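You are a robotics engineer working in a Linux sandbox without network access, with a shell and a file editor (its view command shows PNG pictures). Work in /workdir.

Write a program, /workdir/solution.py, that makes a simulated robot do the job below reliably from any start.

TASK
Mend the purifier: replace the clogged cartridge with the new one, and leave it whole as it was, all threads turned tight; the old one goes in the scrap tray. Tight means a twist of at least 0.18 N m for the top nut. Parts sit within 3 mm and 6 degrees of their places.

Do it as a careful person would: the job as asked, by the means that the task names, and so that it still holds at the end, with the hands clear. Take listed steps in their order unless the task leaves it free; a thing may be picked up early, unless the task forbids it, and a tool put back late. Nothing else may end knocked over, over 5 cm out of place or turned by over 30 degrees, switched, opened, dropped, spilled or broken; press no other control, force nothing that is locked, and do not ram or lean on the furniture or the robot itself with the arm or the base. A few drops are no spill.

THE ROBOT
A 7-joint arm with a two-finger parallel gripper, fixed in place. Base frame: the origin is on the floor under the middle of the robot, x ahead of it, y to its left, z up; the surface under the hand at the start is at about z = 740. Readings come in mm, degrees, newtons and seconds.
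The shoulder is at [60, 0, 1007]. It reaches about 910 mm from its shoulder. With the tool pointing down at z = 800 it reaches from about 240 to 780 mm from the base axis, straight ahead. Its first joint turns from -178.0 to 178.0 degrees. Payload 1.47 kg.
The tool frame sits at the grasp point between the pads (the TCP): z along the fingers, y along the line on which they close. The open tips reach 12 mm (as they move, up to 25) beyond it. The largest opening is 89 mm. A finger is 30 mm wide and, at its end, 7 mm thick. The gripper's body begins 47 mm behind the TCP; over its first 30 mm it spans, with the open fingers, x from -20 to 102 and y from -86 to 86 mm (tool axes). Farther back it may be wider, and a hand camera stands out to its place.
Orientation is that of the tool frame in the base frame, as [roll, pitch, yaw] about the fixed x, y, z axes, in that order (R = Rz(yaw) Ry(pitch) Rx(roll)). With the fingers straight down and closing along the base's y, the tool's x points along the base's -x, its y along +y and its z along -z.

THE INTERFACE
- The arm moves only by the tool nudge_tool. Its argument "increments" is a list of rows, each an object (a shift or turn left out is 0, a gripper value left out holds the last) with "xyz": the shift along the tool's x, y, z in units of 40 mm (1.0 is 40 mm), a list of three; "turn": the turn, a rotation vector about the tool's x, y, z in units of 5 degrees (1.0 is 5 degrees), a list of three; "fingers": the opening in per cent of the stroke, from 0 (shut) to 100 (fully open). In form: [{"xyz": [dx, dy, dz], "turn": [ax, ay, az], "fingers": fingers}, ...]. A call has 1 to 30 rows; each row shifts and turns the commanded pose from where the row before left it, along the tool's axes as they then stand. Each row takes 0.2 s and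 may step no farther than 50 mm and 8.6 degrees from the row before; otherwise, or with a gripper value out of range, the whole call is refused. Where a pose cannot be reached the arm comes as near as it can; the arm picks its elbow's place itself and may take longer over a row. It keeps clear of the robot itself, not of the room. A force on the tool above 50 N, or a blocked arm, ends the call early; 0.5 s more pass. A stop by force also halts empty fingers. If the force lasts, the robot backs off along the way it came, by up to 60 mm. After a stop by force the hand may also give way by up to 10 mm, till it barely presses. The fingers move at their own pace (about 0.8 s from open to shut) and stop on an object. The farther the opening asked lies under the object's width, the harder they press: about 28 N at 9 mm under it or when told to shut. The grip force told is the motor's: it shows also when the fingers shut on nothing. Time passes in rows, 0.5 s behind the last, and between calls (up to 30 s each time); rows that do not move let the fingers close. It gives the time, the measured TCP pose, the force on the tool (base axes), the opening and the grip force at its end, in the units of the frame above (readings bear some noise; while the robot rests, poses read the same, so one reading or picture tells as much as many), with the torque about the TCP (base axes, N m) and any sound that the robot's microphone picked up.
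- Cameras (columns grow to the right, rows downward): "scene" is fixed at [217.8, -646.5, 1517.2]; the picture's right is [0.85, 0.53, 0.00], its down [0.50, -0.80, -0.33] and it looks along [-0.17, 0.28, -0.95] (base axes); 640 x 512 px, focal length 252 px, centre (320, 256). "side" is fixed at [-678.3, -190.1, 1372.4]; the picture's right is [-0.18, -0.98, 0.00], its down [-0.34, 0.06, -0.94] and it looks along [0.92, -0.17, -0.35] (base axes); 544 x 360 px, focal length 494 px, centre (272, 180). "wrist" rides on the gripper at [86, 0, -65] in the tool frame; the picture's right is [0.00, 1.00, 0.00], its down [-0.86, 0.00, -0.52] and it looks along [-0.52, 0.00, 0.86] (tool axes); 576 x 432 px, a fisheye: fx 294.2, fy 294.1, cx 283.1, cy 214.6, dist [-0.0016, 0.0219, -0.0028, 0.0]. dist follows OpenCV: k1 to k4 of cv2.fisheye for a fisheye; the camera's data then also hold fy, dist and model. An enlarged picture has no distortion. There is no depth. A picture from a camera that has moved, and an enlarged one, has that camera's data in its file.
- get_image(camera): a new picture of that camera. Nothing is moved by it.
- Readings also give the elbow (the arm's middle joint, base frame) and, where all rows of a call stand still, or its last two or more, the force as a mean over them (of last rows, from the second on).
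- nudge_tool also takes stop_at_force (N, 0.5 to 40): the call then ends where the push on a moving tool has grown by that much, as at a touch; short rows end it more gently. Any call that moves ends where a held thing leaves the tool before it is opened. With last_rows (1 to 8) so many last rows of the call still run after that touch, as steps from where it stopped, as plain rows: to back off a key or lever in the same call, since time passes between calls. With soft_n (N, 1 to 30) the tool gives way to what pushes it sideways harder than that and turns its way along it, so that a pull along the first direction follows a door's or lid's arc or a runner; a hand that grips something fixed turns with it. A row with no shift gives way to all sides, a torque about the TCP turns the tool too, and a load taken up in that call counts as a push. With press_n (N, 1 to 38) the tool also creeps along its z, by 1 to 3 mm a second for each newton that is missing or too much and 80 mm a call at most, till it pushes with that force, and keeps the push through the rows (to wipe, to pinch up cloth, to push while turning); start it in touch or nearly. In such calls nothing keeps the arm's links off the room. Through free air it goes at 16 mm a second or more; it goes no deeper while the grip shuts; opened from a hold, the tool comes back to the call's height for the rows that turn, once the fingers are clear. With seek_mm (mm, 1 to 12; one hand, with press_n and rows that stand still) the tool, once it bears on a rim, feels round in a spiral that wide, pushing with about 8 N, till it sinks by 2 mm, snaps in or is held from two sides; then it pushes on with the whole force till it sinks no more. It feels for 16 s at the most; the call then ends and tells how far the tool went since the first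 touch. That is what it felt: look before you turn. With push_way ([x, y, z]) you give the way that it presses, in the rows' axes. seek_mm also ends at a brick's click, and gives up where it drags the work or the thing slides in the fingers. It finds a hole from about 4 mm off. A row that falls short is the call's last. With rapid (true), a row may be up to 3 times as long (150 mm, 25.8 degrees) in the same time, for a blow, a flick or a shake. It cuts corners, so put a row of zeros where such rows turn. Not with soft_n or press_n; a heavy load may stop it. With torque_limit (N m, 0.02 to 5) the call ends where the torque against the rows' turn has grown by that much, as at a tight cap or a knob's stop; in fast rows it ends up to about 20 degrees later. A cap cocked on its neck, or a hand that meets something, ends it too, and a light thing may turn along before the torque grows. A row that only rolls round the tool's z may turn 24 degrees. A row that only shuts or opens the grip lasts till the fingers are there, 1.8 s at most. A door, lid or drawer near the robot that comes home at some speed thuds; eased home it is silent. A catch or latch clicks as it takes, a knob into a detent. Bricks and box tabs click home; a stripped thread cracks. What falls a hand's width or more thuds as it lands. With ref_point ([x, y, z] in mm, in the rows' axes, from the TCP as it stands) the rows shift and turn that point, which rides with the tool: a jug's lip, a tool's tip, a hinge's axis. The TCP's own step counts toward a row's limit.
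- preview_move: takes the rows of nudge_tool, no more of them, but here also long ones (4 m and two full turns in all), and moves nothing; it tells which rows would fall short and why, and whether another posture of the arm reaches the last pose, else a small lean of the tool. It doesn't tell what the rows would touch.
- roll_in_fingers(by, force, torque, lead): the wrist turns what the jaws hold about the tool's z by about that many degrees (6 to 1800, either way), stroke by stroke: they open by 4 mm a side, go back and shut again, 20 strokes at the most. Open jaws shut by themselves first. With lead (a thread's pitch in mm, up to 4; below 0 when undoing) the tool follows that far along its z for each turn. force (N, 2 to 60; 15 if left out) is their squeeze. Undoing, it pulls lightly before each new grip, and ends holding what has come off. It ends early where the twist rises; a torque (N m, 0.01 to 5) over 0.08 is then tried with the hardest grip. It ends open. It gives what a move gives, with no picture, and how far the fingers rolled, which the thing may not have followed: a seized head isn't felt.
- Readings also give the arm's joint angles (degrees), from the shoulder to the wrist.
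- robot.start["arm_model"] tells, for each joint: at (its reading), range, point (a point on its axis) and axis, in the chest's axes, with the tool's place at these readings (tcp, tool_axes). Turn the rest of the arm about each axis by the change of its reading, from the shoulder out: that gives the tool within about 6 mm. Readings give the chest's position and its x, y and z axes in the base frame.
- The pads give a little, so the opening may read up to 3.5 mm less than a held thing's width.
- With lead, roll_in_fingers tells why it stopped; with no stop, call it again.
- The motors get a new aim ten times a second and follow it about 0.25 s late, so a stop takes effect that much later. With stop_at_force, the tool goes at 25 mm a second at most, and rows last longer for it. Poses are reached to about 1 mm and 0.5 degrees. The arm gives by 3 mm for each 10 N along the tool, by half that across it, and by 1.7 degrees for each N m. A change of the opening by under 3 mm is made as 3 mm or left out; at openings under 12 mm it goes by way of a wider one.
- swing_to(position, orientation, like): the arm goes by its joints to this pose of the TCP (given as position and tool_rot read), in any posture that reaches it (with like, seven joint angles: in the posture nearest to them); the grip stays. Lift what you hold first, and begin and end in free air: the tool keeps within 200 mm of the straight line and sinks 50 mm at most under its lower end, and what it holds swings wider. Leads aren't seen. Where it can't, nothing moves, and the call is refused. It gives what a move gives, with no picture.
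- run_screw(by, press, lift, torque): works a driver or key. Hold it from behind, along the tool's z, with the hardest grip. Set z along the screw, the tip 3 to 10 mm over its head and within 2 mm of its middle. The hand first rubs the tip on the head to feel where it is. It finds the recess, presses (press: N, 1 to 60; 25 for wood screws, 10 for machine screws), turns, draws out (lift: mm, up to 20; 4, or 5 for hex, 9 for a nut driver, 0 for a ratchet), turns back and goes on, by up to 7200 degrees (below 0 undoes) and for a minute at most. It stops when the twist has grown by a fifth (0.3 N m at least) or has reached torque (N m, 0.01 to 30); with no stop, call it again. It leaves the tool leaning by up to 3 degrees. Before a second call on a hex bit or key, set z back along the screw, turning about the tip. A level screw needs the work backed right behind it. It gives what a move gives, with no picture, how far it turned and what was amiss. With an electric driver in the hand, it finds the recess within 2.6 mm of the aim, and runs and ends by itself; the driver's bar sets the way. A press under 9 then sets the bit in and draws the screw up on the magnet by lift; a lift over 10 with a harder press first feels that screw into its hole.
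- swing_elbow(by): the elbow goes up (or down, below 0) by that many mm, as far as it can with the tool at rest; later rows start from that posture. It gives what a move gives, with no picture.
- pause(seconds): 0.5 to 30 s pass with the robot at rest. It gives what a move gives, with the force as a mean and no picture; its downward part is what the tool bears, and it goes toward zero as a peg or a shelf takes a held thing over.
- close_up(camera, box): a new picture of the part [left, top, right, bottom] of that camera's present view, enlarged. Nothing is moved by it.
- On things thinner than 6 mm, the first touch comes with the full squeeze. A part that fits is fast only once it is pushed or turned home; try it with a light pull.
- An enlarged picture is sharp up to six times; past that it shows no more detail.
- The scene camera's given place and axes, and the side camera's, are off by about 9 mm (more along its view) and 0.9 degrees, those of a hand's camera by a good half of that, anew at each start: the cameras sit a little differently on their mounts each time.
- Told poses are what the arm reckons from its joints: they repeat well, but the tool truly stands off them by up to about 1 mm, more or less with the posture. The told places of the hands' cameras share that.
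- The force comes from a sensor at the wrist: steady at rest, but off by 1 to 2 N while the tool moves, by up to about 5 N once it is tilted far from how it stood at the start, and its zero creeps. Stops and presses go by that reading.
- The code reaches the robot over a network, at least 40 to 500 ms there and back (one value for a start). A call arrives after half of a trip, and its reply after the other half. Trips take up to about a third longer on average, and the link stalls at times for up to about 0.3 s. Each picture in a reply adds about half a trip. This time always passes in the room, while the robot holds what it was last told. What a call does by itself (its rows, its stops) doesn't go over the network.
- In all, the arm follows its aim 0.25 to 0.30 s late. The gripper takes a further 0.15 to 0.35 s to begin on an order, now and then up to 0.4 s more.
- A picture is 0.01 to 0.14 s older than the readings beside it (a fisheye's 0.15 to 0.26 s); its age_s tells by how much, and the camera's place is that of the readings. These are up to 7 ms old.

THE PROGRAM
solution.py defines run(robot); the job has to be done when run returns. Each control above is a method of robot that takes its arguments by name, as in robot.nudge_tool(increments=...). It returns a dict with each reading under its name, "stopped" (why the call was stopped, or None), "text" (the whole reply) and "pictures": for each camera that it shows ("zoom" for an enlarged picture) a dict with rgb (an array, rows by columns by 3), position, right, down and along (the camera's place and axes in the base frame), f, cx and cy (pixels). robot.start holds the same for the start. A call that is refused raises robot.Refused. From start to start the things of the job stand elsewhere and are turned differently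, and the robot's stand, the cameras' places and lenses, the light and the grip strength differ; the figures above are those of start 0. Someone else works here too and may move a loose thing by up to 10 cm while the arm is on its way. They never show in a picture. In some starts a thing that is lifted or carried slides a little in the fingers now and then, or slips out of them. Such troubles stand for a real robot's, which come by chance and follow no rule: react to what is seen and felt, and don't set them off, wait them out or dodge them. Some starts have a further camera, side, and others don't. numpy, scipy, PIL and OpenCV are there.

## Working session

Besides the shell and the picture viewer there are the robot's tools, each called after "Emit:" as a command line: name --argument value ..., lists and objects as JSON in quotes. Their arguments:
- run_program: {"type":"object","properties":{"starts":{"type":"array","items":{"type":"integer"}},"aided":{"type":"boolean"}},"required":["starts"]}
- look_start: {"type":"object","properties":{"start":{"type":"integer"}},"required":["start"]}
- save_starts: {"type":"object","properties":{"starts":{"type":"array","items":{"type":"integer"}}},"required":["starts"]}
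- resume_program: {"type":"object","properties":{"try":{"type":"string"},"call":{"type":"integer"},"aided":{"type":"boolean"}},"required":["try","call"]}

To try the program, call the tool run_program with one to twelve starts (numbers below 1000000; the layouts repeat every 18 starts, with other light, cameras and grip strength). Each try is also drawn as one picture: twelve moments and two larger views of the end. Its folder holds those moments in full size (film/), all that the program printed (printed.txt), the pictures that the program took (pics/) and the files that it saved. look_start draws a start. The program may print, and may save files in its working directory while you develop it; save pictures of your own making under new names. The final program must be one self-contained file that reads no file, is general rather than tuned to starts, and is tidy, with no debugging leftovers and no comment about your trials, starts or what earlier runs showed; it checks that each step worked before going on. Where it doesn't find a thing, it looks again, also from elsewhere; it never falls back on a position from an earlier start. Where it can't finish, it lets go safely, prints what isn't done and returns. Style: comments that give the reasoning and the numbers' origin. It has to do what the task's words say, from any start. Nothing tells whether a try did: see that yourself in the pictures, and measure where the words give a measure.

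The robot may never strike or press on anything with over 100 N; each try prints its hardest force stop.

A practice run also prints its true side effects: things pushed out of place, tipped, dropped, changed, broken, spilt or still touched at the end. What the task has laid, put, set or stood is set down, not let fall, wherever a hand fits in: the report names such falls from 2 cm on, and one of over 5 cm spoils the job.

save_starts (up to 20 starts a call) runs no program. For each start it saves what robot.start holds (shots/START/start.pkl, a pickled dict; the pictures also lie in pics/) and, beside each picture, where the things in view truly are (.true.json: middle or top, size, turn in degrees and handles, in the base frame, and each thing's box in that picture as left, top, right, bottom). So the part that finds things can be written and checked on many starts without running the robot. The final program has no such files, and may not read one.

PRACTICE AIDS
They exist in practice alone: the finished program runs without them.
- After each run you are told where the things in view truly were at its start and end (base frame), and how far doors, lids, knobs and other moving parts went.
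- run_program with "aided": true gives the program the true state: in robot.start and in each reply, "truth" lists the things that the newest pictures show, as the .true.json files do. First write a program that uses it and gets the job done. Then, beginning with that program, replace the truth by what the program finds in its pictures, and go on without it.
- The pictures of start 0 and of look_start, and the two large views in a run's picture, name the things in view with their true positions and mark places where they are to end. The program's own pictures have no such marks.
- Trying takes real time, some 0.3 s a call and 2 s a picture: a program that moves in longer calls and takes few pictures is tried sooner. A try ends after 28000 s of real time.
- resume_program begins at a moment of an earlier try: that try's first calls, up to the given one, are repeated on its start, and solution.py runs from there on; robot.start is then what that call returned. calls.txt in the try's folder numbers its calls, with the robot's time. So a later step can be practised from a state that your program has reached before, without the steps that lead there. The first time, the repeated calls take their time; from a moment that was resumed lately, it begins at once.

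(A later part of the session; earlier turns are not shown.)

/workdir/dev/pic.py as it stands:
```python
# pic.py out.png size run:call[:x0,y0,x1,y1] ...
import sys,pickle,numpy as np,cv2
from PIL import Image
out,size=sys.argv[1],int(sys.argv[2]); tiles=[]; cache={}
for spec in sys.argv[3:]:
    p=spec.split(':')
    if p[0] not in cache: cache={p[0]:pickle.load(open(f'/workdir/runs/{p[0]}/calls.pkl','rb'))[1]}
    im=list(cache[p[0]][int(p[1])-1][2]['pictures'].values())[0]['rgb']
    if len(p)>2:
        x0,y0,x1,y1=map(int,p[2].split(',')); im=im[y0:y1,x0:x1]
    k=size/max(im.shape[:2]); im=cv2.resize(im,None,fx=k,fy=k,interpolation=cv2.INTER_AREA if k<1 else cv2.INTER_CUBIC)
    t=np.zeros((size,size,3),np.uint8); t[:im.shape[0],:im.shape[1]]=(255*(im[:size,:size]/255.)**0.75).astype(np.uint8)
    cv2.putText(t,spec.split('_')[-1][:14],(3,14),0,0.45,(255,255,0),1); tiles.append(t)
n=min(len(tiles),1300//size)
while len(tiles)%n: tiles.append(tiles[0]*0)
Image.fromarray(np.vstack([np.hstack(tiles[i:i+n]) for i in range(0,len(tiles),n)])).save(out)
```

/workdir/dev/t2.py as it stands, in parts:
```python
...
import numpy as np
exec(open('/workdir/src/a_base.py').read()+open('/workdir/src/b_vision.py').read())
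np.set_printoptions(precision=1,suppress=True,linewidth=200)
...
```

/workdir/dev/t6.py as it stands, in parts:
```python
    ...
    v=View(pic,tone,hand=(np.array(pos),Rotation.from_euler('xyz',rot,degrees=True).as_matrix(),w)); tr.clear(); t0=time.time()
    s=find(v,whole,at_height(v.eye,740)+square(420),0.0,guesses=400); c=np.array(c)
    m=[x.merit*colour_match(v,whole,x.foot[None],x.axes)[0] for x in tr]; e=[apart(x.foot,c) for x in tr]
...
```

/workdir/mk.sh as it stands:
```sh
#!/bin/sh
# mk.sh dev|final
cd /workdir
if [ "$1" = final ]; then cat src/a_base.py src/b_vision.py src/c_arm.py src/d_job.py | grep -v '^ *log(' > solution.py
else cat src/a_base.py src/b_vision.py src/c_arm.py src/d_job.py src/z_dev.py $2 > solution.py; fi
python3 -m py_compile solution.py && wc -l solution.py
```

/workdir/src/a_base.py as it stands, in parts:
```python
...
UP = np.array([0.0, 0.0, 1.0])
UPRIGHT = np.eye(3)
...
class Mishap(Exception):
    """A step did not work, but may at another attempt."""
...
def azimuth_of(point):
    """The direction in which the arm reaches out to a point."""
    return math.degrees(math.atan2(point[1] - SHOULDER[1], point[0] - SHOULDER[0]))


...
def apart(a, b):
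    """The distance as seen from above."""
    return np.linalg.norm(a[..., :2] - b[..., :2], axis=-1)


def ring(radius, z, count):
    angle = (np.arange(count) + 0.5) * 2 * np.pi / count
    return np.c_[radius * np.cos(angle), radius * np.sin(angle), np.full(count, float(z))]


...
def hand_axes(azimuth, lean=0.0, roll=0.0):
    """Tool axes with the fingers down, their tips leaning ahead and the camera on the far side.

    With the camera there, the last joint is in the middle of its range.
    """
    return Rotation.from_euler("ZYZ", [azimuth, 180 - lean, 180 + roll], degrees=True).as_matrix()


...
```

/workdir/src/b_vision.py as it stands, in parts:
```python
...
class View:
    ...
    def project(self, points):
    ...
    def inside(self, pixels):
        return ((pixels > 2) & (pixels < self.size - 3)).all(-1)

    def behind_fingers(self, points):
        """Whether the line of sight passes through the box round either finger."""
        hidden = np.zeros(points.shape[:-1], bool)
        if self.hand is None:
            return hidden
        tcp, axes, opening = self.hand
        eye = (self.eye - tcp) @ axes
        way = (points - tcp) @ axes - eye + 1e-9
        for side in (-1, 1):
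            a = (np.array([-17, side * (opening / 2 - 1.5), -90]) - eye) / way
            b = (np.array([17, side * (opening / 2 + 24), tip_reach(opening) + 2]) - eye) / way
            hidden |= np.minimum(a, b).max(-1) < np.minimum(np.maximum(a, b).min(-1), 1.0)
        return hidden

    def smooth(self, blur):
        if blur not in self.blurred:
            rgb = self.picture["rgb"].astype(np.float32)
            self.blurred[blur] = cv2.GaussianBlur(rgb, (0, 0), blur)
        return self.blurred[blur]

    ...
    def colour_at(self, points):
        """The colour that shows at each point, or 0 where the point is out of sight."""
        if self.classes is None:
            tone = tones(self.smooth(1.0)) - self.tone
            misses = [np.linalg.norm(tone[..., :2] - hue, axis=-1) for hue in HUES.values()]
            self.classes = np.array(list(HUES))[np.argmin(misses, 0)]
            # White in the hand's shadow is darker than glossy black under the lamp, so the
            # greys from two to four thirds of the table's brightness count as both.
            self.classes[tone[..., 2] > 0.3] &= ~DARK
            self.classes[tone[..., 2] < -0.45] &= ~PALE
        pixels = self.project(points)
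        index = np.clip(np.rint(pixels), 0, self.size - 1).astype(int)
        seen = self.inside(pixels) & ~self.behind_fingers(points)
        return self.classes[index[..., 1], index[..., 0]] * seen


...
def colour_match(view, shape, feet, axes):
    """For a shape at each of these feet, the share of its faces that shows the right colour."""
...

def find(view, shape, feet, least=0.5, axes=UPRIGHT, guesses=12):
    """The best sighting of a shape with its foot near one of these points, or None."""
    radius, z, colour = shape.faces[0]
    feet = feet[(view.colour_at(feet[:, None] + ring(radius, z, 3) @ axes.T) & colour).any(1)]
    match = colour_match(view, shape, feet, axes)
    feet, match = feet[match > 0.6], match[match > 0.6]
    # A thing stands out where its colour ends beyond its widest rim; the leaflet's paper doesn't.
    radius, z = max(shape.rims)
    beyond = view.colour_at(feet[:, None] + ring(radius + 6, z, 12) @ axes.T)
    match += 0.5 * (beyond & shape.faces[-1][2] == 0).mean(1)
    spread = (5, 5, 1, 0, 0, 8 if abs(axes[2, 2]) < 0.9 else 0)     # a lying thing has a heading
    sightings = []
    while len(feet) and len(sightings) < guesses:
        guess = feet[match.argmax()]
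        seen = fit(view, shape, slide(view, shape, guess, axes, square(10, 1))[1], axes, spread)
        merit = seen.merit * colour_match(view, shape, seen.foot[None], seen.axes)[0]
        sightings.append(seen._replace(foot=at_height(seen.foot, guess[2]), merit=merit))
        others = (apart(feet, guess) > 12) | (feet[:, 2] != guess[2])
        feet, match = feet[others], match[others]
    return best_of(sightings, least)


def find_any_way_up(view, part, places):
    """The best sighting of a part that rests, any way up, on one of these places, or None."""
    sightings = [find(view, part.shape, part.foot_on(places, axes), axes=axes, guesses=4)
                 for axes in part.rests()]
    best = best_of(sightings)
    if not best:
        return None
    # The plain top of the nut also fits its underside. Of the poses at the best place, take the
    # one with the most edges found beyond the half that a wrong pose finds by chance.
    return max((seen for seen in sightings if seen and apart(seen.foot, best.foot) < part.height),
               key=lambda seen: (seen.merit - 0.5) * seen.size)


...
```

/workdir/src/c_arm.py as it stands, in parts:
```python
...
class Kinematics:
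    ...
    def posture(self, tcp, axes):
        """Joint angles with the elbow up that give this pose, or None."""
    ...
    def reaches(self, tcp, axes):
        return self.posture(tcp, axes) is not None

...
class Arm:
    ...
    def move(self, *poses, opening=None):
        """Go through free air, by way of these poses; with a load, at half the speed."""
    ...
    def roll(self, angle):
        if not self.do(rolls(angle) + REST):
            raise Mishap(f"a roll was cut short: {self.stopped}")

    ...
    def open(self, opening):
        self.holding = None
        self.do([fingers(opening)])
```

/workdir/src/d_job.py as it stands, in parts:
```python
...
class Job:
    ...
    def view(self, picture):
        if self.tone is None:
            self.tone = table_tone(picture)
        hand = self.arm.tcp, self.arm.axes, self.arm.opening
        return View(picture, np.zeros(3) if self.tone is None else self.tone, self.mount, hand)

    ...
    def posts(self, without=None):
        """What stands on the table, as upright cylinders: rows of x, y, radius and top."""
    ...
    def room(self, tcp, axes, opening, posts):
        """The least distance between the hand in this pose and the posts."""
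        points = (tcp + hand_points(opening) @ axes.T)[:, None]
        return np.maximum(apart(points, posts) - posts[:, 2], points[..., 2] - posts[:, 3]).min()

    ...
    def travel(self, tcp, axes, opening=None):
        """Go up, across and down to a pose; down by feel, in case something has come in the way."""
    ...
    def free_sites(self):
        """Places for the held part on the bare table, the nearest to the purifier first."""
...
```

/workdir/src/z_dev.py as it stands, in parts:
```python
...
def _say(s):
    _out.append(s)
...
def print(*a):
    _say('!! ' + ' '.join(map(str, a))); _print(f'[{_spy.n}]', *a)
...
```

```bash
cd /workdir && python3 - <<'EOF'
def sub(s,old,new):
    assert s.count(old)==1,old
    return s.replace(old,new)
b=open('src/b_vision.py').read()
b=sub(b,'''        pixels = self.project(points)
        index = np.clip(np.rint(pixels), 0, self.size - 1).astype(int)
        seen = self.inside(pixels) & ~self.behind_fingers(points)
        return self.classes[index[..., 1], index[..., 0]] * seen
''','''        pixels = self.project(points)
        return self.classes[self.index(pixels)] * (self.inside(pixels) & ~self.behind_fingers(points))
''')
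b=sub(b,'''    def behind_fingers(self''','''    def index(self, pixels):
        index = np.clip(np.rint(pixels), 0, self.size - 1).astype(int)
        return index[..., 1], index[..., 0]

    def behind_fingers(self''')
old=b[b.index("def find(view"):b.index("    spread = (5, 5, 1")]
new='''def prominence(view, shape, feet, axes):
    """How well a shape at each of these feet stands out, from 0 to 1; paper and floor don't."""
    def round_feet(radius, z):
        return feet[:, None] + ring(radius, z, 12) @ axes.T

    steps = []
    for radius, _, top in shape.solids:
        inner, outer = (view.smooth(1.0)[view.index(view.project(round_feet(radius + margin, top)))]
                        for margin in (-4, 4))
        steps.append(np.minimum(np.linalg.norm(inner - outer, axis=-1) / 40, 1))    # 40 of 255
    radius, z = max(shape.rims)
    colour_ends = view.colour_at(round_feet(radius + 6, z)) & shape.faces[-1][2] == 0
    return (np.mean(steps, 0) + colour_ends).mean(1) / 2


def find(view, shape, feet, least=0.5, axes=UPRIGHT, guesses=12):
    """The best sighting of a shape with its foot near one of these points, or None."""
    radius, z, colour = shape.faces[0]
    feet = feet[(view.colour_at(feet[:, None] + ring(radius, z, 3) @ axes.T) & colour).any(1)]
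    match = colour_match(view, shape, feet, axes)
    feet, match = feet[match > 0.6], match[match > 0.6]
    match += prominence(view, shape, feet, axes)
'''
b=b.replace(old,new)
b=b.replace("axes=axes, guesses=4)","axes=axes, guesses=5)")
open('src/b_vision.py','w').write(b)
z=open('src/z_dev.py').read().replace("!= 4","!= 5"); open('src/z_dev.py','w').write(z)
EOF
sed -i 's/guesses=400)/guesses=12)/' dev/t6.py; (python3 dev/reg.py find > /tmp/r1.txt 2>&1 &) ; python3 dev/t6.py | awk '{print $4,$5}' | tr '\n' ' '; python3 dev/t5.py 0 420 5 | cut -c1-100; sed -n 1,12p /tmp/r1.txt | cut -c1-200
```

```text
[(0, 0.65)] [(0, 0.71), [(0, 0.71), [(0, 0.73)] [(0, 0.5), [(0, 0.59)] [(0, 0.64), [(0, 0.63), [(1, 0.73), [(0, 0.63), [(0, 0.66), [(0, 0.58), [(0, 0.55), [(0, 0.55)] [(0, 0.73)] [(0, 0.73)] [(0, 0.51)] [(0, 0.58)] [(0, 0.75), [(0, 0.64), [(0, 0.73), [(0, 0.63), [(0, 0.49), [(0, 0.71), [(1, 0.55), [(0, 0.55), [(0, 0.73)] [(0, 0.72)] [(1, 0.82), [(0, 0.66)] [(0, 0.51), [(0, 0.76), [(0, 0.48), [(0, 0.64), [(0, 0.71), [(0, 0.68), [(0, 0.68), [(0, 0.58), [(0, 0.55), [(0, 0.71), 0 o 90 off 650 | near None | far 0.39 n139 T90 e735 5.2s
1 n 0 off 35 | near 0.97 n127 T0 e1 | far 0.49 n139 T90 e307 6.4s
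2 t 0 off 393 | near None | far 0.61 n104 T90 e154 5.7s
3 o 90 off 324 | near 0.65 n140 T90 e1 | far 0.31 n105 T90 e593 6.0s
4 n 90 off 15 | near 0.95 n86 T90 e2 | far 0.45 n140 T90 e456 6.8s
5 p 125 off 51 | near 0.86 n108 T124 e2 | far None 4.5s
6 t 0 off 92 | near 0.69 n104 T90 e12 | far 0.73 n79 T90 e210 5.5s
7 o 0 off 37 | near 0.89 n128 T0 e1 | far 0.43 n140 T90 e436 6.2s
8 n 90 off 123 | near 0.81 n139 T90 e2 | far 0.54 n89 T90 e314 8.2s
9 p 0 off 194 | near 0.89 n145 T0 e2 | far None 5.5s
10 o 0 off 47 | near 0.96 n131 T0 e1 | far 0.54 n74 T90 e331 5.8s
11 h 90 off 165 | near 0.75 n157 T90 e1 | far 0.54 n158 T90 e357 7.3s
12 p 180 off 237 | near 1.00 n91 T124 e8 | far None 5.2s
13 o 90 off 99 | near 0.89 n139 T90 e2 | far 0.39 n139 T90 e465 5.9s
14 h 180 off 75 | near 0.85 n111 T180 e1 | far 0.41 n158 T90 e358 8.6s
15 o 90 off 163 | near 0.89 n139 T90 e3 | far 0.42 n139 T90 e449 6.6s
16 h 90 off 352 | near 0.72 n157 T90 e1 | far 0.42 n146 T90 e716 8.7s
17 n 90 off 176 | near 0.88 n139 T90 e2 | far 0.53 n139 T90 e275 7.7s
18 p 125 off 87 | near 0.87 n108 T124 e2 | far None 5.3s
19 t 0 off 79 | near 0.77 n61 T0 e7 | far 0.63 n80 T90 e349 5.6s
20 o 90 off 177 | near 0.82 n139 T90 e0 | far 0.63 n140 T90 e506 6.7s
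21 h 180 off 63 | near 0.85 n110 T180 e1 | far 0.49 n145 T90 e198 8.5s
22 n 90 off 117 | near 0.84 n139 T90 e0 | far 0.62 n140 T90 e434 7.0s
23 p 125 off 147 | near 0.91 n111 T124 e1 | far None 4.4s
24 o 0 off 29 | near 1.00 n124 T0 e1 | far 0.50 n76 T90 e322 6.2s
25 h 90 off 247 | near 0.77 n158 T90 e2 | far 0.59 n144 T90 e89 7.7s
26 n 0 off 55 | near 0.93 n132 T0 e2 | far 0.61 n139 T90 e289 7.8s
27 p 4 off 301 | near 0.88 n146 T0 e2 | far None 4.7s
28 t 0 off 80 | near 0.86 n62 T0 e2 | far 0.65 n104 T90 e211 5.4s
29 o 91 off 599 | near None | far 0.55 n76 T90 e471 6.2s
30 o 90 off 213 | near 0.90 n139 T90 e3 | far 0.53 n86 T90 e241 6.2s
016_start11 5 ('confirm', 'stack4', 'zoom') old None new (array([ 428.8, -570.3,  740. ]), np.float64(0.4969957172870636)) [430.0, -571.0, 910.0]
016_start12 14 ('sight', 'nut', 'zoom') old (array([ 428.9, -499.9,  899.8]), np.float64(0.5963340997695923)) new (array([ 429.8, -502. ,  899.8]), np.float64(0.821304202079773)) [430.0, -501.0, 910.0
016_start6 5 ('confirm', 'stack4', 'zoom') old None new (array([ 393.7, -539.9,  736. ]), np.float64(0.4577614367008209)) [395.0, -536.0, 910.0]
016_start8 3 ('survey', 'stack4', 'wide') old None new (array([ 612.4, -251.4,  740. ]), np.float64(0.7275739908218384)) [608.0, -250.0, 910.0]
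('confirm', 'new', 'wide') 11 min [0.74 0.91] mean [0.81 0.96 1.61 1.6  0.07] max [3.59 3.63 0.15]
('confirm', 'stack4', 'zoom') 36 min [0.4  0.41] mean [0.65 0.71 2.87 2.89 0.13] max [7.35 7.48 0.49]
('finder', 'housing', 'wide') 13 min [0.79 0.83] mean [0.94 0.95 0.98 0.98 0.02] max [1.84 1.88 0.05]
('finder', 'new', 'wide') 13 min [0.55 0.6 ] mean [0.65 0.92 1.13 1.09 0.08] max [3.53 3.05 0.48]
('finder', 'nut', 'wide') 11 min [0.83 0.92] mean [0.98 0.99 1.17 1.16 0.04] max [1.62 1.62 0.07]
('finder', 'plate', 'wide') 15 min [0.55 0.69] mean [0.8  0.86 0.96 0.96 0.03] max [1.59 1.56 0.06]
('finder', 'stack0', 'zoom') 11 min [0.65 0.65] mean [0.75 0.79 0.   0.09 0.09] max [0.   0.25 0.25]
('finder', 'stack1', 'zoom') 11 min [0.73 0.71] mean [0.79 0.8  1.22 1.16 0.18] max [2.15 2.1  0.41]
```

```bash
cd /workdir && cat > dev/x3.py <<'EOF'

_shift = Job.shift
def _sab_shift(job, part, deliver):
    arm = job.arm
    if not hasattr(job, 'rng'): job.rng = np.random.default_rng(int(abs(job.robot.start['pictures']['scene']['position'][0]) * 10) + 1)
    rng = job.rng
    todo = [deliver != job.thread_on or part is job.new]
    def f(part):
        if todo[0]:
            todo[0] = False
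            sites = [s for _, s in zip(range(25), job.free_sites()) if apart(s, job.rod) > 190]
            for _ in range(200):
                if not sites: break
                site = sites[rng.integers(len(sites))]; az = azimuth_of(site)
                if rng.random() < 0.5: turn, lean, roll, h = rng.uniform(-40, 40), 95, rng.choice([0, 90, -90, 160, 160]), 125
                else: turn, lean, roll, h = rng.uniform(-160, 160), -50, 0, 95
                if part is job.housing: h += 20
                ax = hand_axes(az + turn, lean); p = site + h * UP
                if arm.model.reaches(p, ax) and arm.model.reaches(p + 140 * UP, ax) and job.room(p, ax, 88, job.posts()) > 30 and abs(arm.model.posture(p, ax)[5]) < 125:
                    mid = hand_axes(az + turn, lean / 3)
                    if not arm.model.reaches(p + 160 * UP, mid): continue
                    _say(f'  SABOTAGE {part.name} {site} turn {turn:.0f} lean {lean} roll {roll}')
                    job.travel(p + 160 * UP, mid); arm.move((p + 140 * UP, ax), (p, ax))
                    if roll: arm.roll(roll)
                    arm.open(88); arm.move((p + 140 * UP, arm.axes))
                    if roll: arm.roll(-roll)
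                    arm.move((p + 160 * UP, mid))
                    raise Mishap('dropped on purpose')
        deliver(part)
    _shift(job, part, f)
Job.shift = _sab_shift
EOF
./mk.sh dev dev/x3.py; cat dev/lg.sh
```

```text
1453 solution.py
#!/bin/sh
# lg.sh run from to
awk -v a=$2 -v b=$3 '/^[0-9]+ /{n=$1} n>=a && n<=b' /workdir/runs/$1/log.txt | sed -E 's/: the force on the tool changed.*//; s/\.0([],])/\1/g; s/<shift//' | cut -c1-${4:-190}
```

Emit:
run_program --starts '[0,1,2,3]' --aided true

```text
start 0: the program ran to its end; ended at 571 s after 130 calls; force stops 0; side effects: none; picture: runs/018_start0/film.png
truly, at the start (base frame, mm): new cartridge middle [208.0, -639.0, 778.0], turned 14.0 degrees; pressure plate middle [465.0, -465.0, 866.0], turned -135.0 degrees; filter housing middle [465.0, -465.0, 836.0], turned -135.0 degrees; top nut middle [465.0, -465.0, 910.0], turned -135.0 degrees; clogged cartridge middle [465.0, -465.0, 818.0], turned -135.0 degrees; scrap tray top [670.0, -260.0, 744.0], turned -135.0 degrees
truly, at the end (base frame, mm): new cartridge middle [208.0, -639.0, 778.0], turned 14.0 degrees; pressure plate middle [465.0, -465.0, 866.0], turned -135.0 degrees; filter housing middle [404.0, -160.0, 775.0], turned -114.0 degrees; top nut middle [445.0, -325.0, 750.0], turned 120.0 degrees; clogged cartridge middle [465.0, -465.0, 818.0], turned -135.0 degrees; scrap tray top [670.0, -260.0, 744.0], turned -135.0 degrees
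[28] top nut: dropped on purpose
[66] housing: dropped on purpose
[99] housing: the fingers met something on their way to the housing
[130] Stopped: the housing was not found. Not done: take off the housing, take off the pressure plate, put the clogged cartridge in the scrap tray, fit the new cartridge, fit the pressure plate, fit the housing, fit the top nut, check the result.
calls 130, real 715 s

start 1: the program ran to its end; ended at 434 s after 104 calls; force stops 0; side effects: none; picture: runs/018_start1/film.png
truly, at the start (base frame, mm): new cartridge middle [231.0, -473.0, 778.0], turned 99.0 degrees; pressure plate middle [394.0, -607.0, 866.0], turned -135.0 degrees; filter housing middle [394.0, -607.0, 836.0], turned -135.0 degrees; top nut middle [394.0, -607.0, 910.0], turned -135.0 degrees; clogged cartridge middle [394.0, -607.0, 818.0], turned -135.0 degrees; scrap tray top [600.0, -402.0, 744.0], turned -135.0 degrees
truly, at the end (base frame, mm): new cartridge middle [231.0, -473.0, 778.0], turned 99.0 degrees; pressure plate middle [394.0, -607.0, 866.0], turned -135.0 degrees; filter housing middle [54.0, -513.0, 804.0], turned 25.0 degrees; top nut middle [394.0, -447.0, 750.0], turned 103.0 degrees; clogged cartridge middle [394.0, -607.0, 818.0], turned -135.0 degrees; scrap tray top [600.0, -402.0, 744.0], turned -135.0 degrees; purifier base middle [366.0, -650.0, 825.0], turned -135.0 degrees
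[28] top nut: dropped on purpose
[67] housing: dropped on purpose
[104] Stopped: there is no free place for the housing. Not done: take off the housing, take off the pressure plate, put the clogged cartridge in the scrap tray, fit the new cartridge, fit the pressure plate, fit the housing, fit the top nut, check the result.
calls 104, real 522 s

start 2: the program ran to its end; ended at 467 s after 124 calls; force stops 0; side effects: none; picture: runs/018_start2/film.png
truly, at the start (base frame, mm): new cartridge middle [673.0, -275.0, 778.0], turned -101.0 degrees; pressure plate middle [658.0, -50.0, 866.0], turned -90.0 degrees; filter housing middle [658.0, -50.0, 836.0], turned -90.0 degrees; top nut middle [658.0, -50.0, 910.0], turned -90.0 degrees; clogged cartridge middle [658.0, -50.0, 818.0], turned -90.0 degrees; scrap tray top [658.0, 240.0, 744.0], turned -90.0 degrees; purifier base middle [668.0, -100.0, 825.0], turned -90.0 degrees
truly, at the end (base frame, mm): new cartridge middle [673.0, -275.0, 778.0], turned -101.0 degrees; pressure plate middle [658.0, -50.0, 866.0], turned -90.0 degrees; filter housing middle [658.0, -50.0, 836.0], turned -90.0 degrees; top nut middle [479.0, -230.0, 758.0], turned 61.0 degrees; clogged cartridge middle [658.0, -50.0, 818.0], turned -90.0 degrees; scrap tray top [658.0, 240.0, 744.0], turned -90.0 degrees; purifier base middle [668.0, -100.0, 825.0], turned -90.0 degrees; leaflet middle [875.0, -89.0, 873.0], turned -96.0 degrees
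[29] top nut: dropped on purpose
[45] top nut: it slipped out of the fingers
[73] top nut: the top nut is not where it was
[80] top nut: the top nut is not where it was
[87] top nut: the top nut is not where it was
[94] top nut: the top nut is not where it was
[101] top nut: the top nut is not where it was
[108] top nut: the top nut is not where it was
[115] top nut: the top nut is not where it was
[122] top nut: the top nut is not where it was
[124] Stopped: the top nut could not be moved. Not done: take off the top nut, take off the housing, take off the pressure plate, put the clogged cartridge in the scrap tray, fit the new cartridge, fit the pressure plate, fit the housing, fit the top nut, check the result.
calls 124, real 509 s

start 3: the program ran to its end; ended at 497 s after 125 calls; force stops 0; side effects: none; picture: runs/018_start3/film.png
truly, at the start (base frame, mm): new cartridge middle [507.0, -514.0, 778.0], turned -133.0 degrees; pressure plate middle [607.0, -324.0, 866.0], turned -135.0 degrees; filter housing middle [607.0, -324.0, 836.0], turned -135.0 degrees; top nut middle [607.0, -324.0, 910.0], turned -135.0 degrees; clogged cartridge middle [607.0, -324.0, 818.0], turned -135.0 degrees; scrap tray top [812.0, -119.0, 744.0], turned -135.0 degrees
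truly, at the end (base frame, mm): new cartridge middle [507.0, -514.0, 778.0], turned -133.0 degrees; pressure plate middle [607.0, -324.0, 866.0], turned -135.0 degrees; filter housing middle [607.0, -324.0, 836.0], turned -135.0 degrees; top nut middle [347.0, -382.0, 758.0], turned -144.0 degrees; clogged cartridge middle [607.0, -324.0, 818.0], turned -135.0 degrees; scrap tray top [812.0, -119.0, 744.0], turned -135.0 degrees; purifier base middle [578.0, -367.0, 825.0], turned -135.0 degrees
[29] top nut: dropped on purpose
[64] top nut: the top nut is not where it was
[71] top nut: the top nut is not where it was
[78] top nut: the top nut is not where it was
[85] top nut: the top nut is not where it was
[92] top nut: the top nut is not where it was
[99] top nut: the top nut is not where it was
[106] top nut: the top nut is not where it was
[116] top nut: the top nut is not where it was
[123] top nut: the top nut is not where it was
[125] Stopped: the top nut could not be moved. Not done: take off the top nut, take off the housing, take off the pressure plate, put the clogged cartridge in the scrap tray, fit the new cartridge, fit the pressure plate, fit the housing, fit the top nut, check the result.
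calls 125, real 568 s
```

```bash
cd /workdir && dev/lg.sh 018_start2 29 80 170 | grep -vE "^[0-9]+ t=.*(move|rise|settle|open)<" 
```

```text
!! top nut: dropped on purpose
32 t=231.3 swing<straighten<take<_sab_shift p=[538.2, -40.8, 1169.3] F=[0.1, 0.2, 0.2] w=88.3   
33 t=232.3 swing<straighten<take<_sab_shift p=[538.2, -40.8, 1169.2] F=[0, 0.1, 0.3] w=88.3   
35 get_image wide<look_down<search<locate<take new c [673, -275, 778]; press [658, -50, 866]; filte [658, -50, 836]; top n [363, 225, 750] T180; clogg [658, -50, 818]; sc
  find None
  find None
  find None
  find_any_way_up [362.2 225.1 759.3] axis [0, -0, -1] 0.94 n112
37 get_image wide<look_down<locate<take new c [673, -275, 778]; press [658, -50, 866]; filte [658, -50, 836]; top n [363, 225, 750] T180; clogg [658, -50, 818]; scrap [65
  find None
  find None
  find None
  find_any_way_up [364.4 222.8 759.3] axis [0, -0, -1] 0.97 n88
  located top nut (array([364.4, 222.8, 759.3]), array([ 0., -0., -1.]), 0.97)
  find None
  grip top nut [374.9 230.5 770.3] [-0.4 -0.3 -0.9] False 0.00
39 t=251.7 feel<travel<pick<take p=[375, 230.6, 804.9] F=[-0.2, 0, -0.1] w=50.4   
40 close_up zoom<sight<pick<take new c [673, -275, 778]; press [658, -50, 866]; filte [658, -50, 836]; top n [363, 225, 750] T180; clogg [658, -50, 818]; scrap [658, 240,
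  find [366.1 225.7 759.3] 0.34
42 t=255.4 feel<pick<take<_sab_shift p=[377.1, 233, 770.2] F=[-0.1, 0, 0.1] w=50.4   
43 t=257.2 close<pick<take<_sab_shift p=[377.2, 233.2, 770.4] F=[-0.2, 0, 0] w=35.3   
44 t=259.2 feel<pick<take<_sab_shift p=[377.3, 233.1, 776.1] F=[-0.2, 0.1, -0.4] w=35.3   
!! top nut: it slipped out of the fingers
49 get_image wide<look_down<search<locate<take new c [673, -275, 778]; press [658, -50, 866]; filte [658, -50, 836]; top n [364, 234, 750] T180; clogg [658, -50, 818]; sc
  find None
  find None
  find None
  find_any_way_up [365.1 232.3 759.3] axis [0, -0, -1] 1.00 n88
  located top nut (array([365.1, 232.3, 759.3]), array([ 0., -0., -1.]), 1.0)
  find None
  grip top nut [375.5 240.1 770.3] [-0.4 -0.3 -0.9] False 0.00
51 t=277.9 feel<travel<pick<take p=[375.8, 240.3, 804.6] F=[-0.3, 0, 0.1] w=50.9   
52 close_up zoom<sight<pick<take new c [673, -275, 778]; press [658, -50, 866]; filte [658, -50, 836]; top n [364, 234, 750] T180; clogg [658, -50, 818]; scrap [658, 240,
  find [364.6 233.2 759.3] 0.30
54 t=282.0 feel<pick<take<_sab_shift p=[375.1, 240.3, 769.8] F=[-0.2, 0.1, 0.2] w=50.9   
55 t=283.9 close<pick<take<_sab_shift p=[375.1, 240.5, 769.9] F=[-0.1, 0, 0.3] w=35.5   
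56 t=285.9 feel<pick<take<_sab_shift p=[375.1, 240.2, 776.1] F=[-0.3, 0, -0.3] w=35.5   
59 get_image wide<put_aside<take<_sab_shift new c [673, -275, 778]; press [658, -50, 866]; filte [658, -50, 836]; top n [473, -229, 938] T90; clogg [658, -50, 818]; scrap
61 t=302.8 feel<travel<carry<set_down<put_aside p=[460.4, -221, 804.2] F=[-0.1, 0.4, -0.4] w=35.5   
62 t=306.5 feel<lower<set_down<put_aside<take p=[461.3, -220.6, 770.6] F=[-0.2, 0.2, 0.2] w=35.5 stopped in row 14
  gap top nut 0.68
67 t=314.7 swing<straighten<take<_sab_shift p=[538.3, -41.3, 1169.5] F=[0.1, -0.1, 0.6] w=51.6   
68 t=315.7 swing<straighten<take<_sab_shift p=[538.3, -41.1, 1169.8] F=[0, 0.2, 0.3] w=51.6   
70 get_image wide<look_down<search<locate<take new c [673, -275, 778]; press [658, -50, 866]; filte [658, -50, 836]; top n [479, -230, 758] T90; clogg [658, -50, 818]; sc
  find [660.5 -52.  739.7] 0.78
  find_any_way_up [ 470.5 -226.4  757.1] axis [0.87, -0.49, 0] 0.99 n63
  located top nut (array([ 470.5, -226.4,  757.1]), array([ 0.9, -0.5,  0. ]), 0.99)
  find [ 673.2 -277.6  739.7] 0.99
  grip top nut [ 487.2 -235.8  770.3] [-0.4  0.2 -0.9] False 0
72 t=331.4 feel<travel<pick<take p=[486.7, -235.1, 819.9] F=[0.1, 0, 0.4] w=50.9   
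73 close_up zoom<sight<pick<take new c [673, -275, 778]; press [658, -50, 866]; filte [658, -50, 836]; top n [479, -230, 758] T90; clogg [658, -50, 818]; scrap [658, 240,
  find None
!! top nut: the top nut is not where it was
77 get_image wide<look_down<search<locate<take new c [673, -275, 778]; press [658, -50, 866]; filte [658, -50, 836]; top n [479, -230, 758] T90; clogg [658, -50, 818]; sc
  find [660.4 -52.5 739.7] 0.76
  find_any_way_up [ 470.8 -226.1  757.1] axis [0.87, -0.5, 0] 0.97 n62
  located top nut (array([ 470.8, -226.1,  757.1]), array([ 0.9, -0.5,  0. ]), 0.97)
  find [ 673.  -277.8  739.7] 0.98
  grip top nut [ 487.4 -235.6  770.3] [-0.4  0.2 -0.9] False 0
79 t=350.3 feel<travel<pick<take p=[487.4, -235.4, 819.9] F=[0.2, 0.1, 0.4] w=50.9   
80 close_up zoom<sight<pick<take new c [673, -275, 778]; press [658, -50, 866]; filte [658, -50, 836]; top n [479, -230, 758] T90; clogg [658, -50, 818]; scrap [658, 240,
  find None
!! top nut: the top nut is not where it was
```

```bash
cd /workdir && dev/lg.sh 018_start0 66 130 170 | grep -vE "^[0-9]+ t=.*(move|rise|settle|open)<" 
```

```text
!! housing: dropped on purpose
69 get_image wide<look_down<search<locate<take new c [208, -639, 778]; press [465, -465, 866]; filte [406, -155, 776] T90; top n [445, -325, 750]; clogg [465, -465, 818];
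  find [ 465.3 -465.4  738.7] 0.77
  find_any_way_up [ 348.8 -126.8  774.7] axis [0.9, -0.43, 0] 0.84 n155
71 get_image wide<look_down<locate<take new c [208, -639, 778]; press [465, -465, 866]; filte [406, -155, 776] T90; top n [445, -325, 750]; clogg [465, -465, 818]; scrap 
  find None
  find None
  find None
  find_any_way_up None
73 get_image wide<look_down<search<locate<take new c [208, -639, 778]; press [465, -465, 866]; filte [406, -155, 776] T90; top n [445, -325, 750]; clogg [465, -465, 818];
  find [ 464.9 -464.9  738.7] 0.85
  find_any_way_up [ 127.6 -547.5  774.7] axis [0.66, -0.75, 0] 0.52 n144
75 get_image wide<look_down<locate<take new c [208, -639, 778]; press [465, -465, 866]; filte [406, -155, 776] T90; top n [445, -325, 750]; clogg [465, -465, 818]; scrap 
  find [ 464.6 -465.   738.7] 0.52
  find_any_way_up None
77 get_image wide<look_down<search<locate<take new c [208, -639, 778]; press [465, -465, 866]; filte [406, -155, 776] T90; top n [445, -325, 750]; clogg [465, -465, 818];
  find [ 465.5 -464.7  738.7] 0.80
  find_any_way_up [ 264.9 -724.   774.7] axis [-0.51, 0.86, -0] 0.51 n158
79 get_image wide<look_down<locate<take new c [208, -639, 778]; press [465, -465, 866]; filte [406, -155, 776] T90; top n [445, -325, 750]; clogg [465, -465, 818]; scrap 
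  find [ 466.4 -464.3  738.7] 0.79
  find_any_way_up None
81 get_image wide<look_down<search<locate<take new c [208, -639, 778]; press [465, -465, 866]; filte [406, -155, 776] T90; top n [445, -325, 750]; clogg [465, -465, 818];
  find [ 465.5 -464.5  738.7] 0.79
  find_any_way_up None
83 get_image wide<look_down<search<locate<take new c [208, -639, 778]; press [465, -465, 866]; filte [406, -155, 776] T90; top n [445, -325, 750]; clogg [465, -465, 818];
  find [ 464.9 -465.5  738.7] 0.78
  find_any_way_up [ 542.  -221.   774.7] axis [-0.9, 0.45, 0] 0.58 n146
85 get_image wide<look_down<locate<take new c [208, -639, 778]; press [465, -465, 866]; filte [406, -155, 776] T90; top n [445, -325, 750]; clogg [465, -465, 818]; scrap 
  find [ 465.4 -465.1  738.7] 0.77
  find_any_way_up [ 542.3 -220.2  774.7] axis [-0.9, 0.44, 0] 0.58 n144
87 get_image wide<look_down<search<locate<take new c [208, -639, 778]; press [465, -465, 866]; filte [406, -155, 776] T90; top n [445, -325, 750]; clogg [465, -465, 818];
  find None
  find None
  find None
  find_any_way_up None
89 get_image wide<look_down<search<locate<take new c [208, -639, 778]; press [465, -465, 866]; filte [406, -155, 776] T90; top n [445, -325, 750]; clogg [465, -465, 818];
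  find [ 465.5 -464.1  738.7] 0.78
  find_any_way_up [ 167.2 -746.2  774.7] axis [0.46, 0.89, 0] 0.55 n148
91 get_image wide<look_down<locate<take new c [208, -639, 778]; press [465, -465, 866]; filte [406, -155, 776] T90; top n [445, -325, 750]; clogg [465, -465, 818]; scrap 
  find [ 466.2 -464.2  738.7] 0.83
  find_any_way_up None
93 get_image wide<look_down<search<locate<take new c [208, -639, 778]; press [465, -465, 866]; filte [406, -155, 776] T90; top n [445, -325, 750]; clogg [465, -465, 818];
  find [ 464.1 -467.7  738.7] 0.72
  find_any_way_up None
  located housing (array([ 542.3, -220.2,  774.7]), array([-0.9,  0.4,  0. ]), 0.58)
  find None
  find None
  grip housing [ 454.2 -177.3  774.7] [ 0.4 -0.3 -0.9] False 0
94 t=442.2 roll<travel<pick<take p=[526.6, 93.3, 1169.7] F=[0.2, -0.2, -0.1] w=88.1   
96 t=449.8 feel<travel<pick<take p=[454, -178, 856.5] F=[0, 0, -0.1] w=88.1   
97 close_up zoom<sight<pick<take new c [208, -639, 778]; press [465, -465, 866]; filte [406, -155, 776] T90; top n [445, -325, 750]; clogg [465, -465, 818]; scrap [670, -
  find [ 542.6 -219.8  774.7] 0.50
99 t=454.8 feel<pick<take<_sab_shift p=[453.7, -177.7, 795.6] F=[0.2, -0.3, 2.1] w=88.1 stopped in row 5
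!! housing: the fingers met something on their way to the housing
102 t=459.8 roll<travel<look_down<search<locate p=[454.1, -177.2, 949.9] F=[0, -0.2, -0.2] w=88.1   
104 get_image wide<look_down<search<locate<take new c [208, -639, 778]; press [465, -465, 866]; filte [404, -160, 775] T90; top n [445, -325, 750]; clogg [465, -465, 818]
  find [ 465.4 -465.2  738.7] 0.75
  find_any_way_up [ 345.9 -133.3  774.7] axis [0.91, -0.41, 0] 0.73 n155
106 get_image wide<look_down<locate<take new c [208, -639, 778]; press [465, -465, 866]; filte [404, -160, 775] T90; top n [445, -325, 750]; clogg [465, -465, 818]; scrap
  find None
  find None
  find None
  find_any_way_up None
108 get_image wide<look_down<search<locate<take new c [208, -639, 778]; press [465, -465, 866]; filte [404, -160, 775] T90; top n [445, -325, 750]; clogg [465, -465, 818]
  find [ 465.1 -465.   738.7] 0.81
  find_any_way_up [ 133.7 -561.1  774.7] axis [0.68, -0.73, 0] 0.56 n146
110 get_image wide<look_down<locate<take new c [208, -639, 778]; press [465, -465, 866]; filte [404, -160, 775] T90; top n [445, -325, 750]; clogg [465, -465, 818]; scrap
  find [ 465.6 -465.1  738.7] 0.78
  find_any_way_up None
112 get_image wide<look_down<search<locate<take new c [208, -639, 778]; press [465, -465, 866]; filte [404, -160, 775] T90; top n [445, -325, 750]; clogg [465, -465, 818]
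  find [ 465.2 -464.6  738.7] 0.76
  find_any_way_up [ 262.2 -725.6  774.7] axis [-0.49, 0.87, -0] 0.52 n158
114 get_image wide<look_down<locate<take new c [208, -639, 778]; press [465, -465, 866]; filte [404, -160, 775] T90; top n [445, -325, 750]; clogg [465, -465, 818]; scrap
  find [ 466.  -464.7  738.7] 0.80
  find_any_way_up None
116 get_image wide<look_down<search<locate<take new c [208, -639, 778]; press [465, -465, 866]; filte [404, -160, 775] T90; top n [445, -325, 750]; clogg [465, -465, 818]
  find [ 465.  -464.5  738.7] 0.78
  find_any_way_up [ 522.8 -711.7  774.7] axis [0.29, 0.96, -0] 0.53 n148
118 get_image wide<look_down<locate<take new c [208, -639, 778]; press [465, -465, 866]; filte [404, -160, 775] T90; top n [445, -325, 750]; clogg [465, -465, 818]; scrap
  find [ 465.9 -464.7  738.7] 0.79
  find_any_way_up None
120 get_image wide<look_down<search<locate<take new c [208, -639, 778]; press [465, -465, 866]; filte [404, -160, 775] T90; top n [445, -325, 750]; clogg [465, -465, 818]
  find [ 465.1 -465.1  738.7] 0.75
  find_any_way_up [ 542.2 -221.3  774.7] axis [-0.91, 0.4, -0] 0.61 n145
122 get_image wide<look_down<locate<take new c [208, -639, 778]; press [465, -465, 866]; filte [404, -160, 775] T90; top n [445, -325, 750]; clogg [465, -465, 818]; scrap
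  find [ 465.2 -465.   738.7] 0.75
  find_any_way_up None
124 get_image wide<look_down<search<locate<take new c [208, -639, 778]; press [465, -465, 866]; filte [404, -160, 775] T90; top n [445, -325, 750]; clogg [465, -465, 818]
  find None
  find None
  find None
  find_any_way_up None
126 get_image wide<look_down<search<locate<take new c [208, -639, 778]; press [465, -465, 866]; filte [404, -160, 775] T90; top n [445, -325, 750]; clogg [465, -465, 818]
  find [ 465.6 -464.2  738.7] 0.83
  find_any_way_up [ 256.6 -544.9  774.7] axis [-0.51, -0.86, 0] 0.58 n158
128 get_image wide<look_down<locate<take new c [208, -639, 778]; press [465, -465, 866]; filte [404, -160, 775] T90; top n [445, -325, 750]; clogg [465, -465, 818]; scrap
  find [ 465.5 -465.   738.7] 0.76
  find_any_way_up None
130 get_image wide<look_down<search<locate<take new c [208, -639, 778]; press [465, -465, 866]; filte [404, -160, 775] T90; top n [445, -325, 750]; clogg [465, -465, 818]
  find [ 464.  -467.4  738.7] 0.74
  find_any_way_up None
  located housing None
!! Stopped: the housing was not found. Not done: take off the housing, take off the pressure plate, put the clogged cartridge in the scrap tray, fit the new cartridge, fi
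```

```bash
cd /workdir && python3 dev/pic.py /tmp/o.png 430 018_start0:69 018_start0:71 018_start0:85 018_start2:40 018_start2:73 018_start2:70:190,120,390,320; dev/lg.sh 018_start2 44 48 220; dev/lg.sh 018_start2 63 68 220;  dev/lg.sh 018_start1 67 104 150 | grep -vE "^[0-9]+ t=.*(move|rise|settle|open)<|find None"; python3 - <<'EOF'
import pickle
s,c=pickle.load(open('/workdir/runs/018_start2/calls.pkl','rb'))
for i in (43,44,45,46,58,60,61,62,63,64,65,66): print(i+1,c[i][2].get('joint angles'))
for t in s['truth']: print(t)
print([t for x in c for t in x[2].get('truth',[]) if t['name']=='leaflet'][:1])
EOF
```

```text
44 t=259.2 feel<pick<take<_sab_shift p=[377.3, 233.1, 776.1] F=[-0.2, 0.1, -0.4] w=35.3   
45 t=260.8 move<rise<travel<carry<put_aside p=[376.7, 233.5, 877.6] F=[-0.4, 0, 0.1] w=5.5 stopped in row 5: the held thing left the tool; the commanded pose is now the measured one  
!! top nut: it slipped out of the fingers
46 t=262.0 open<_sab_shift<<module><_run_code p=[376.7, 233.5, 877.7] F=[-0.2, 0, -0.1] w=22.1   
47 t=263.4 move<rise<travel<look_down<search p=[376.6, 233.4, 950] F=[-0.1, 0.1, 0.1] w=22.1   
48 t=265.2 move<travel<look_down<search<locate p=[307.5, 182.5, 999.4] F=[0.1, 0.2, 0.4] w=88.8   
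63 t=307.7 open<release<set_down<put_aside<take p=[461.1, -220.6, 770.3] F=[-0.1, 0.3, 0] w=51.6   
64 t=309.1 move<rise<release<set_down<put_aside p=[460.5, -219.9, 820.4] F=[-0.1, 0.2, -0.2] w=51.6   
65 t=310.7 move<rise<travel<straighten<take p=[460.7, -220.4, 949.5] F=[-0.2, 0.2, -0.3] w=51.6   
66 t=313.3 move<travel<straighten<take p=[537.8, -40.6, 1169.9] F=[0, 0.2, 0.1] w=51.6   
67 t=314.7 swing<straighten<take<_sab_shift p=[538.3, -41.3, 1169.5] F=[0.1, -0.1, 0.6] w=51.6   
68 t=315.7 swing<straighten<take<_sab_shift p=[538.3, -41.1, 1169.8] F=[0, 0.2, 0.3] w=51.6   
!! housing: dropped on purpose
70 get_image wide<look_down<search<locate<take new c [231, -473, 778]; press [394, -607, 866]; filte [138, -552, 776] T90; top n [394, -447, 750]; clo
  find [ 394.9 -608.2  739. ] 0.78
  find_any_way_up [ 187.5 -593.8  775. ] axis [-0.77, 0.64, 0] 0.97 n151
72 get_image wide<look_down<locate<take new c [231, -473, 778]; press [394, -607, 866]; filte [138, -552, 776] T90; top n [394, -447, 750]; clogg [394
  find [ 394.3 -608.   739. ] 0.79
  find_any_way_up [ 187.3 -593.5  775. ] axis [-0.77, 0.63, 0] 0.81 n144
  located housing (array([ 187.3, -593.5,  775. ]), array([-0.8,  0.6,  0. ]), 0.81)
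  find [ 231.1 -473.4  739. ] 0.82
  find [ 394.7 -448.3  739. ] 0.95
  grip housing [ 111.6 -531.3  775. ] [ 0.4 -0.3 -0.9] False 0
74 t=357.2 feel<travel<pick<take p=[111.5, -531.1, 856.7] F=[-0.4, -0.3, -0.2] w=87.9   
75 close_up zoom<sight<pick<take new c [231, -473, 778]; press [394, -607, 866]; filte [138, -552, 776] T90; top n [394, -447, 750]; clogg [394, -607,
  find [ 187.1 -593.6  775. ] 0.81
77 t=363.4 feel<pick<take<_sab_shift p=[111.2, -531.3, 775.2] F=[-0.5, -0.2, -0.6] w=87.9   
78 t=365.4 close<pick<take<_sab_shift p=[111.3, -531, 775.1] F=[-0.4, -0.5, -0.6] w=71.6   
79 t=367.6 feel<pick<take<_sab_shift p=[111.2, -531.4, 780.7] F=[-0.3, -0.2, -2] w=71.6   
82 get_image wide<put_aside<take<_sab_shift new c [231, -473, 778]; press [394, -607, 866]; filte [125, -512, 985]; top n [394, -447, 750]; clogg [394
84 get_image wide<put_aside<take<_sab_shift new c [231, -473, 778]; press [394, -607, 866]; filte [395, -308, 985]; top n [394, -447, 750]; clogg [394
86 get_image wide<put_aside<take<_sab_shift new c [231, -473, 778]; press [394, -607, 866]; filte [89, -452, 984]; top n [394, -447, 750]; clogg [394,
88 get_image wide<put_aside<take<_sab_shift new c [231, -473, 778]; press [394, -607, 866]; filte [428, -269, 984]; top n [394, -447, 750]; clogg [394
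90 get_image wide<put_aside<take<_sab_shift new c [231, -473, 778]; press [394, -607, 866]; filte [54, -512, 986]; top n [394, -447, 750]; clogg [394,
92 get_image wide<put_aside<give_up<<module><_run_code new c [231, -473, 778]; press [394, -607, 866]; filte [125, -512, 985]; top n [394, -447, 750];
94 get_image wide<put_aside<give_up<<module><_run_code new c [231, -473, 778]; press [394, -607, 866]; filte [396, -309, 984]; top n [394, -447, 750];
96 get_image wide<put_aside<give_up<<module><_run_code new c [231, -473, 778]; press [394, -607, 866]; filte [89, -451, 984]; top n [394, -447, 750]; 
98 get_image wide<put_aside<give_up<<module><_run_code new c [231, -473, 778]; press [394, -607, 866]; filte [427, -267, 984]; top n [394, -447, 750];
100 get_image wide<put_aside<give_up<<module><_run_code new c [231, -473, 778]; press [394, -607, 866]; filte [55, -512, 986]; top n [394, -447, 750];
101 t=429.1 feel<lower<lower_here<give_up<<module> p=[54.9, -513.8, 838] F=[-1, 0.9, -1.1] w=71.6 stopped in row 17
  gap housing 0.48
!! Stopped: there is no free place for the housing. Not done: take off the housing, take off the pressure plate, put the clogged cartridge in the scra
44 [20.7, 27.1, 16.8, 115.2, -7.5, 68.9, 6.1]
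45 [19.8, 16.7, 18.2, 111.2, -4.4, 83.0, 4.2]
46 [19.8, 16.7, 18.2, 111.2, -4.4, 83.0, 4.2]
47 [19.5, 11.9, 18.6, 104.9, -3.0, 93.7, 3.1]
59 None
61 [-61.4, 42.4, 33.0, 157.9, 5.1, -75.1, -23.3]
62 [-58.7, 51.2, 29.0, 153.8, 2.2, -79.7, -24.7]
63 [-58.8, 50.7, 29.1, 154.0, 2.6, -79.0, -24.6]
64 [-61.3, 37.1, 33.7, 159.8, 6.4, -72.1, -21.0]
65 [-71.4, -8.7, 39.2, 166.9, -9.1, -40.8, 10.0]
66 [27.1, -24.0, -25.0, 116.0, -15.9, 56.6, 11.8]
67 [-4.5, -21.4, -0.3, 116.6, -0.2, 54.6, 0.1]
{'name': 'new cartridge', 'centre': [673.0, -275.0, 778.0], 'size': [50.0, 50.0, 76.0], 'yaw': -101.0, 'tilt': 0, 'foot_top_z': [740.0, 816.0]}
{'name': 'pressure plate', 'centre': [658.0, -50.0, 866.0], 'size': [48.0, 48.0, 20.0], 'yaw': -90.0, 'tilt': 0, 'foot_top_z': [856.0, 876.0]}
{'name': 'filter housing', 'centre': [658.0, -50.0, 836.0], 'size': [72.0, 72.0, 128.0], 'yaw': -90.0, 'tilt': 0, 'foot_top_z': [772.0, 900.0]}
{'name': 'top nut', 'centre': [658.0, -50.0, 910.0], 'size': [36.0, 36.0, 20.0], 'yaw': -90.0, 'tilt': 0, 'foot_top_z': [900.0, 920.0]}
{'name': 'clogged cartridge', 'centre': [658.0, -50.0, 818.0], 'size': [50.0, 50.0, 76.0], 'yaw': -90.0, 'tilt': 0, 'foot_top_z': [780.0, 856.0]}
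{'name': 'scrap tray', 'top': [658.0, 240.0, 744.0], 'size': [124.0, 104.0], 'yaw': -90.0}
{'name': 'purifier base', 'centre': [668.0, -100.0, 825.0], 'size': [211.0, 130.0, 171.0], 'yaw': -90.0, 'tilt': 0, 'foot_top_z': [740.0, 911.0]}
[{'name': 'leaflet', 'centre': [875.0, -89.0, 873.0], 'size': [420.0, 193.0, 265.0], 'yaw': -96.0, 'tilt': 0, 'foot_top_z': [740.0, 1005.0]}]
```

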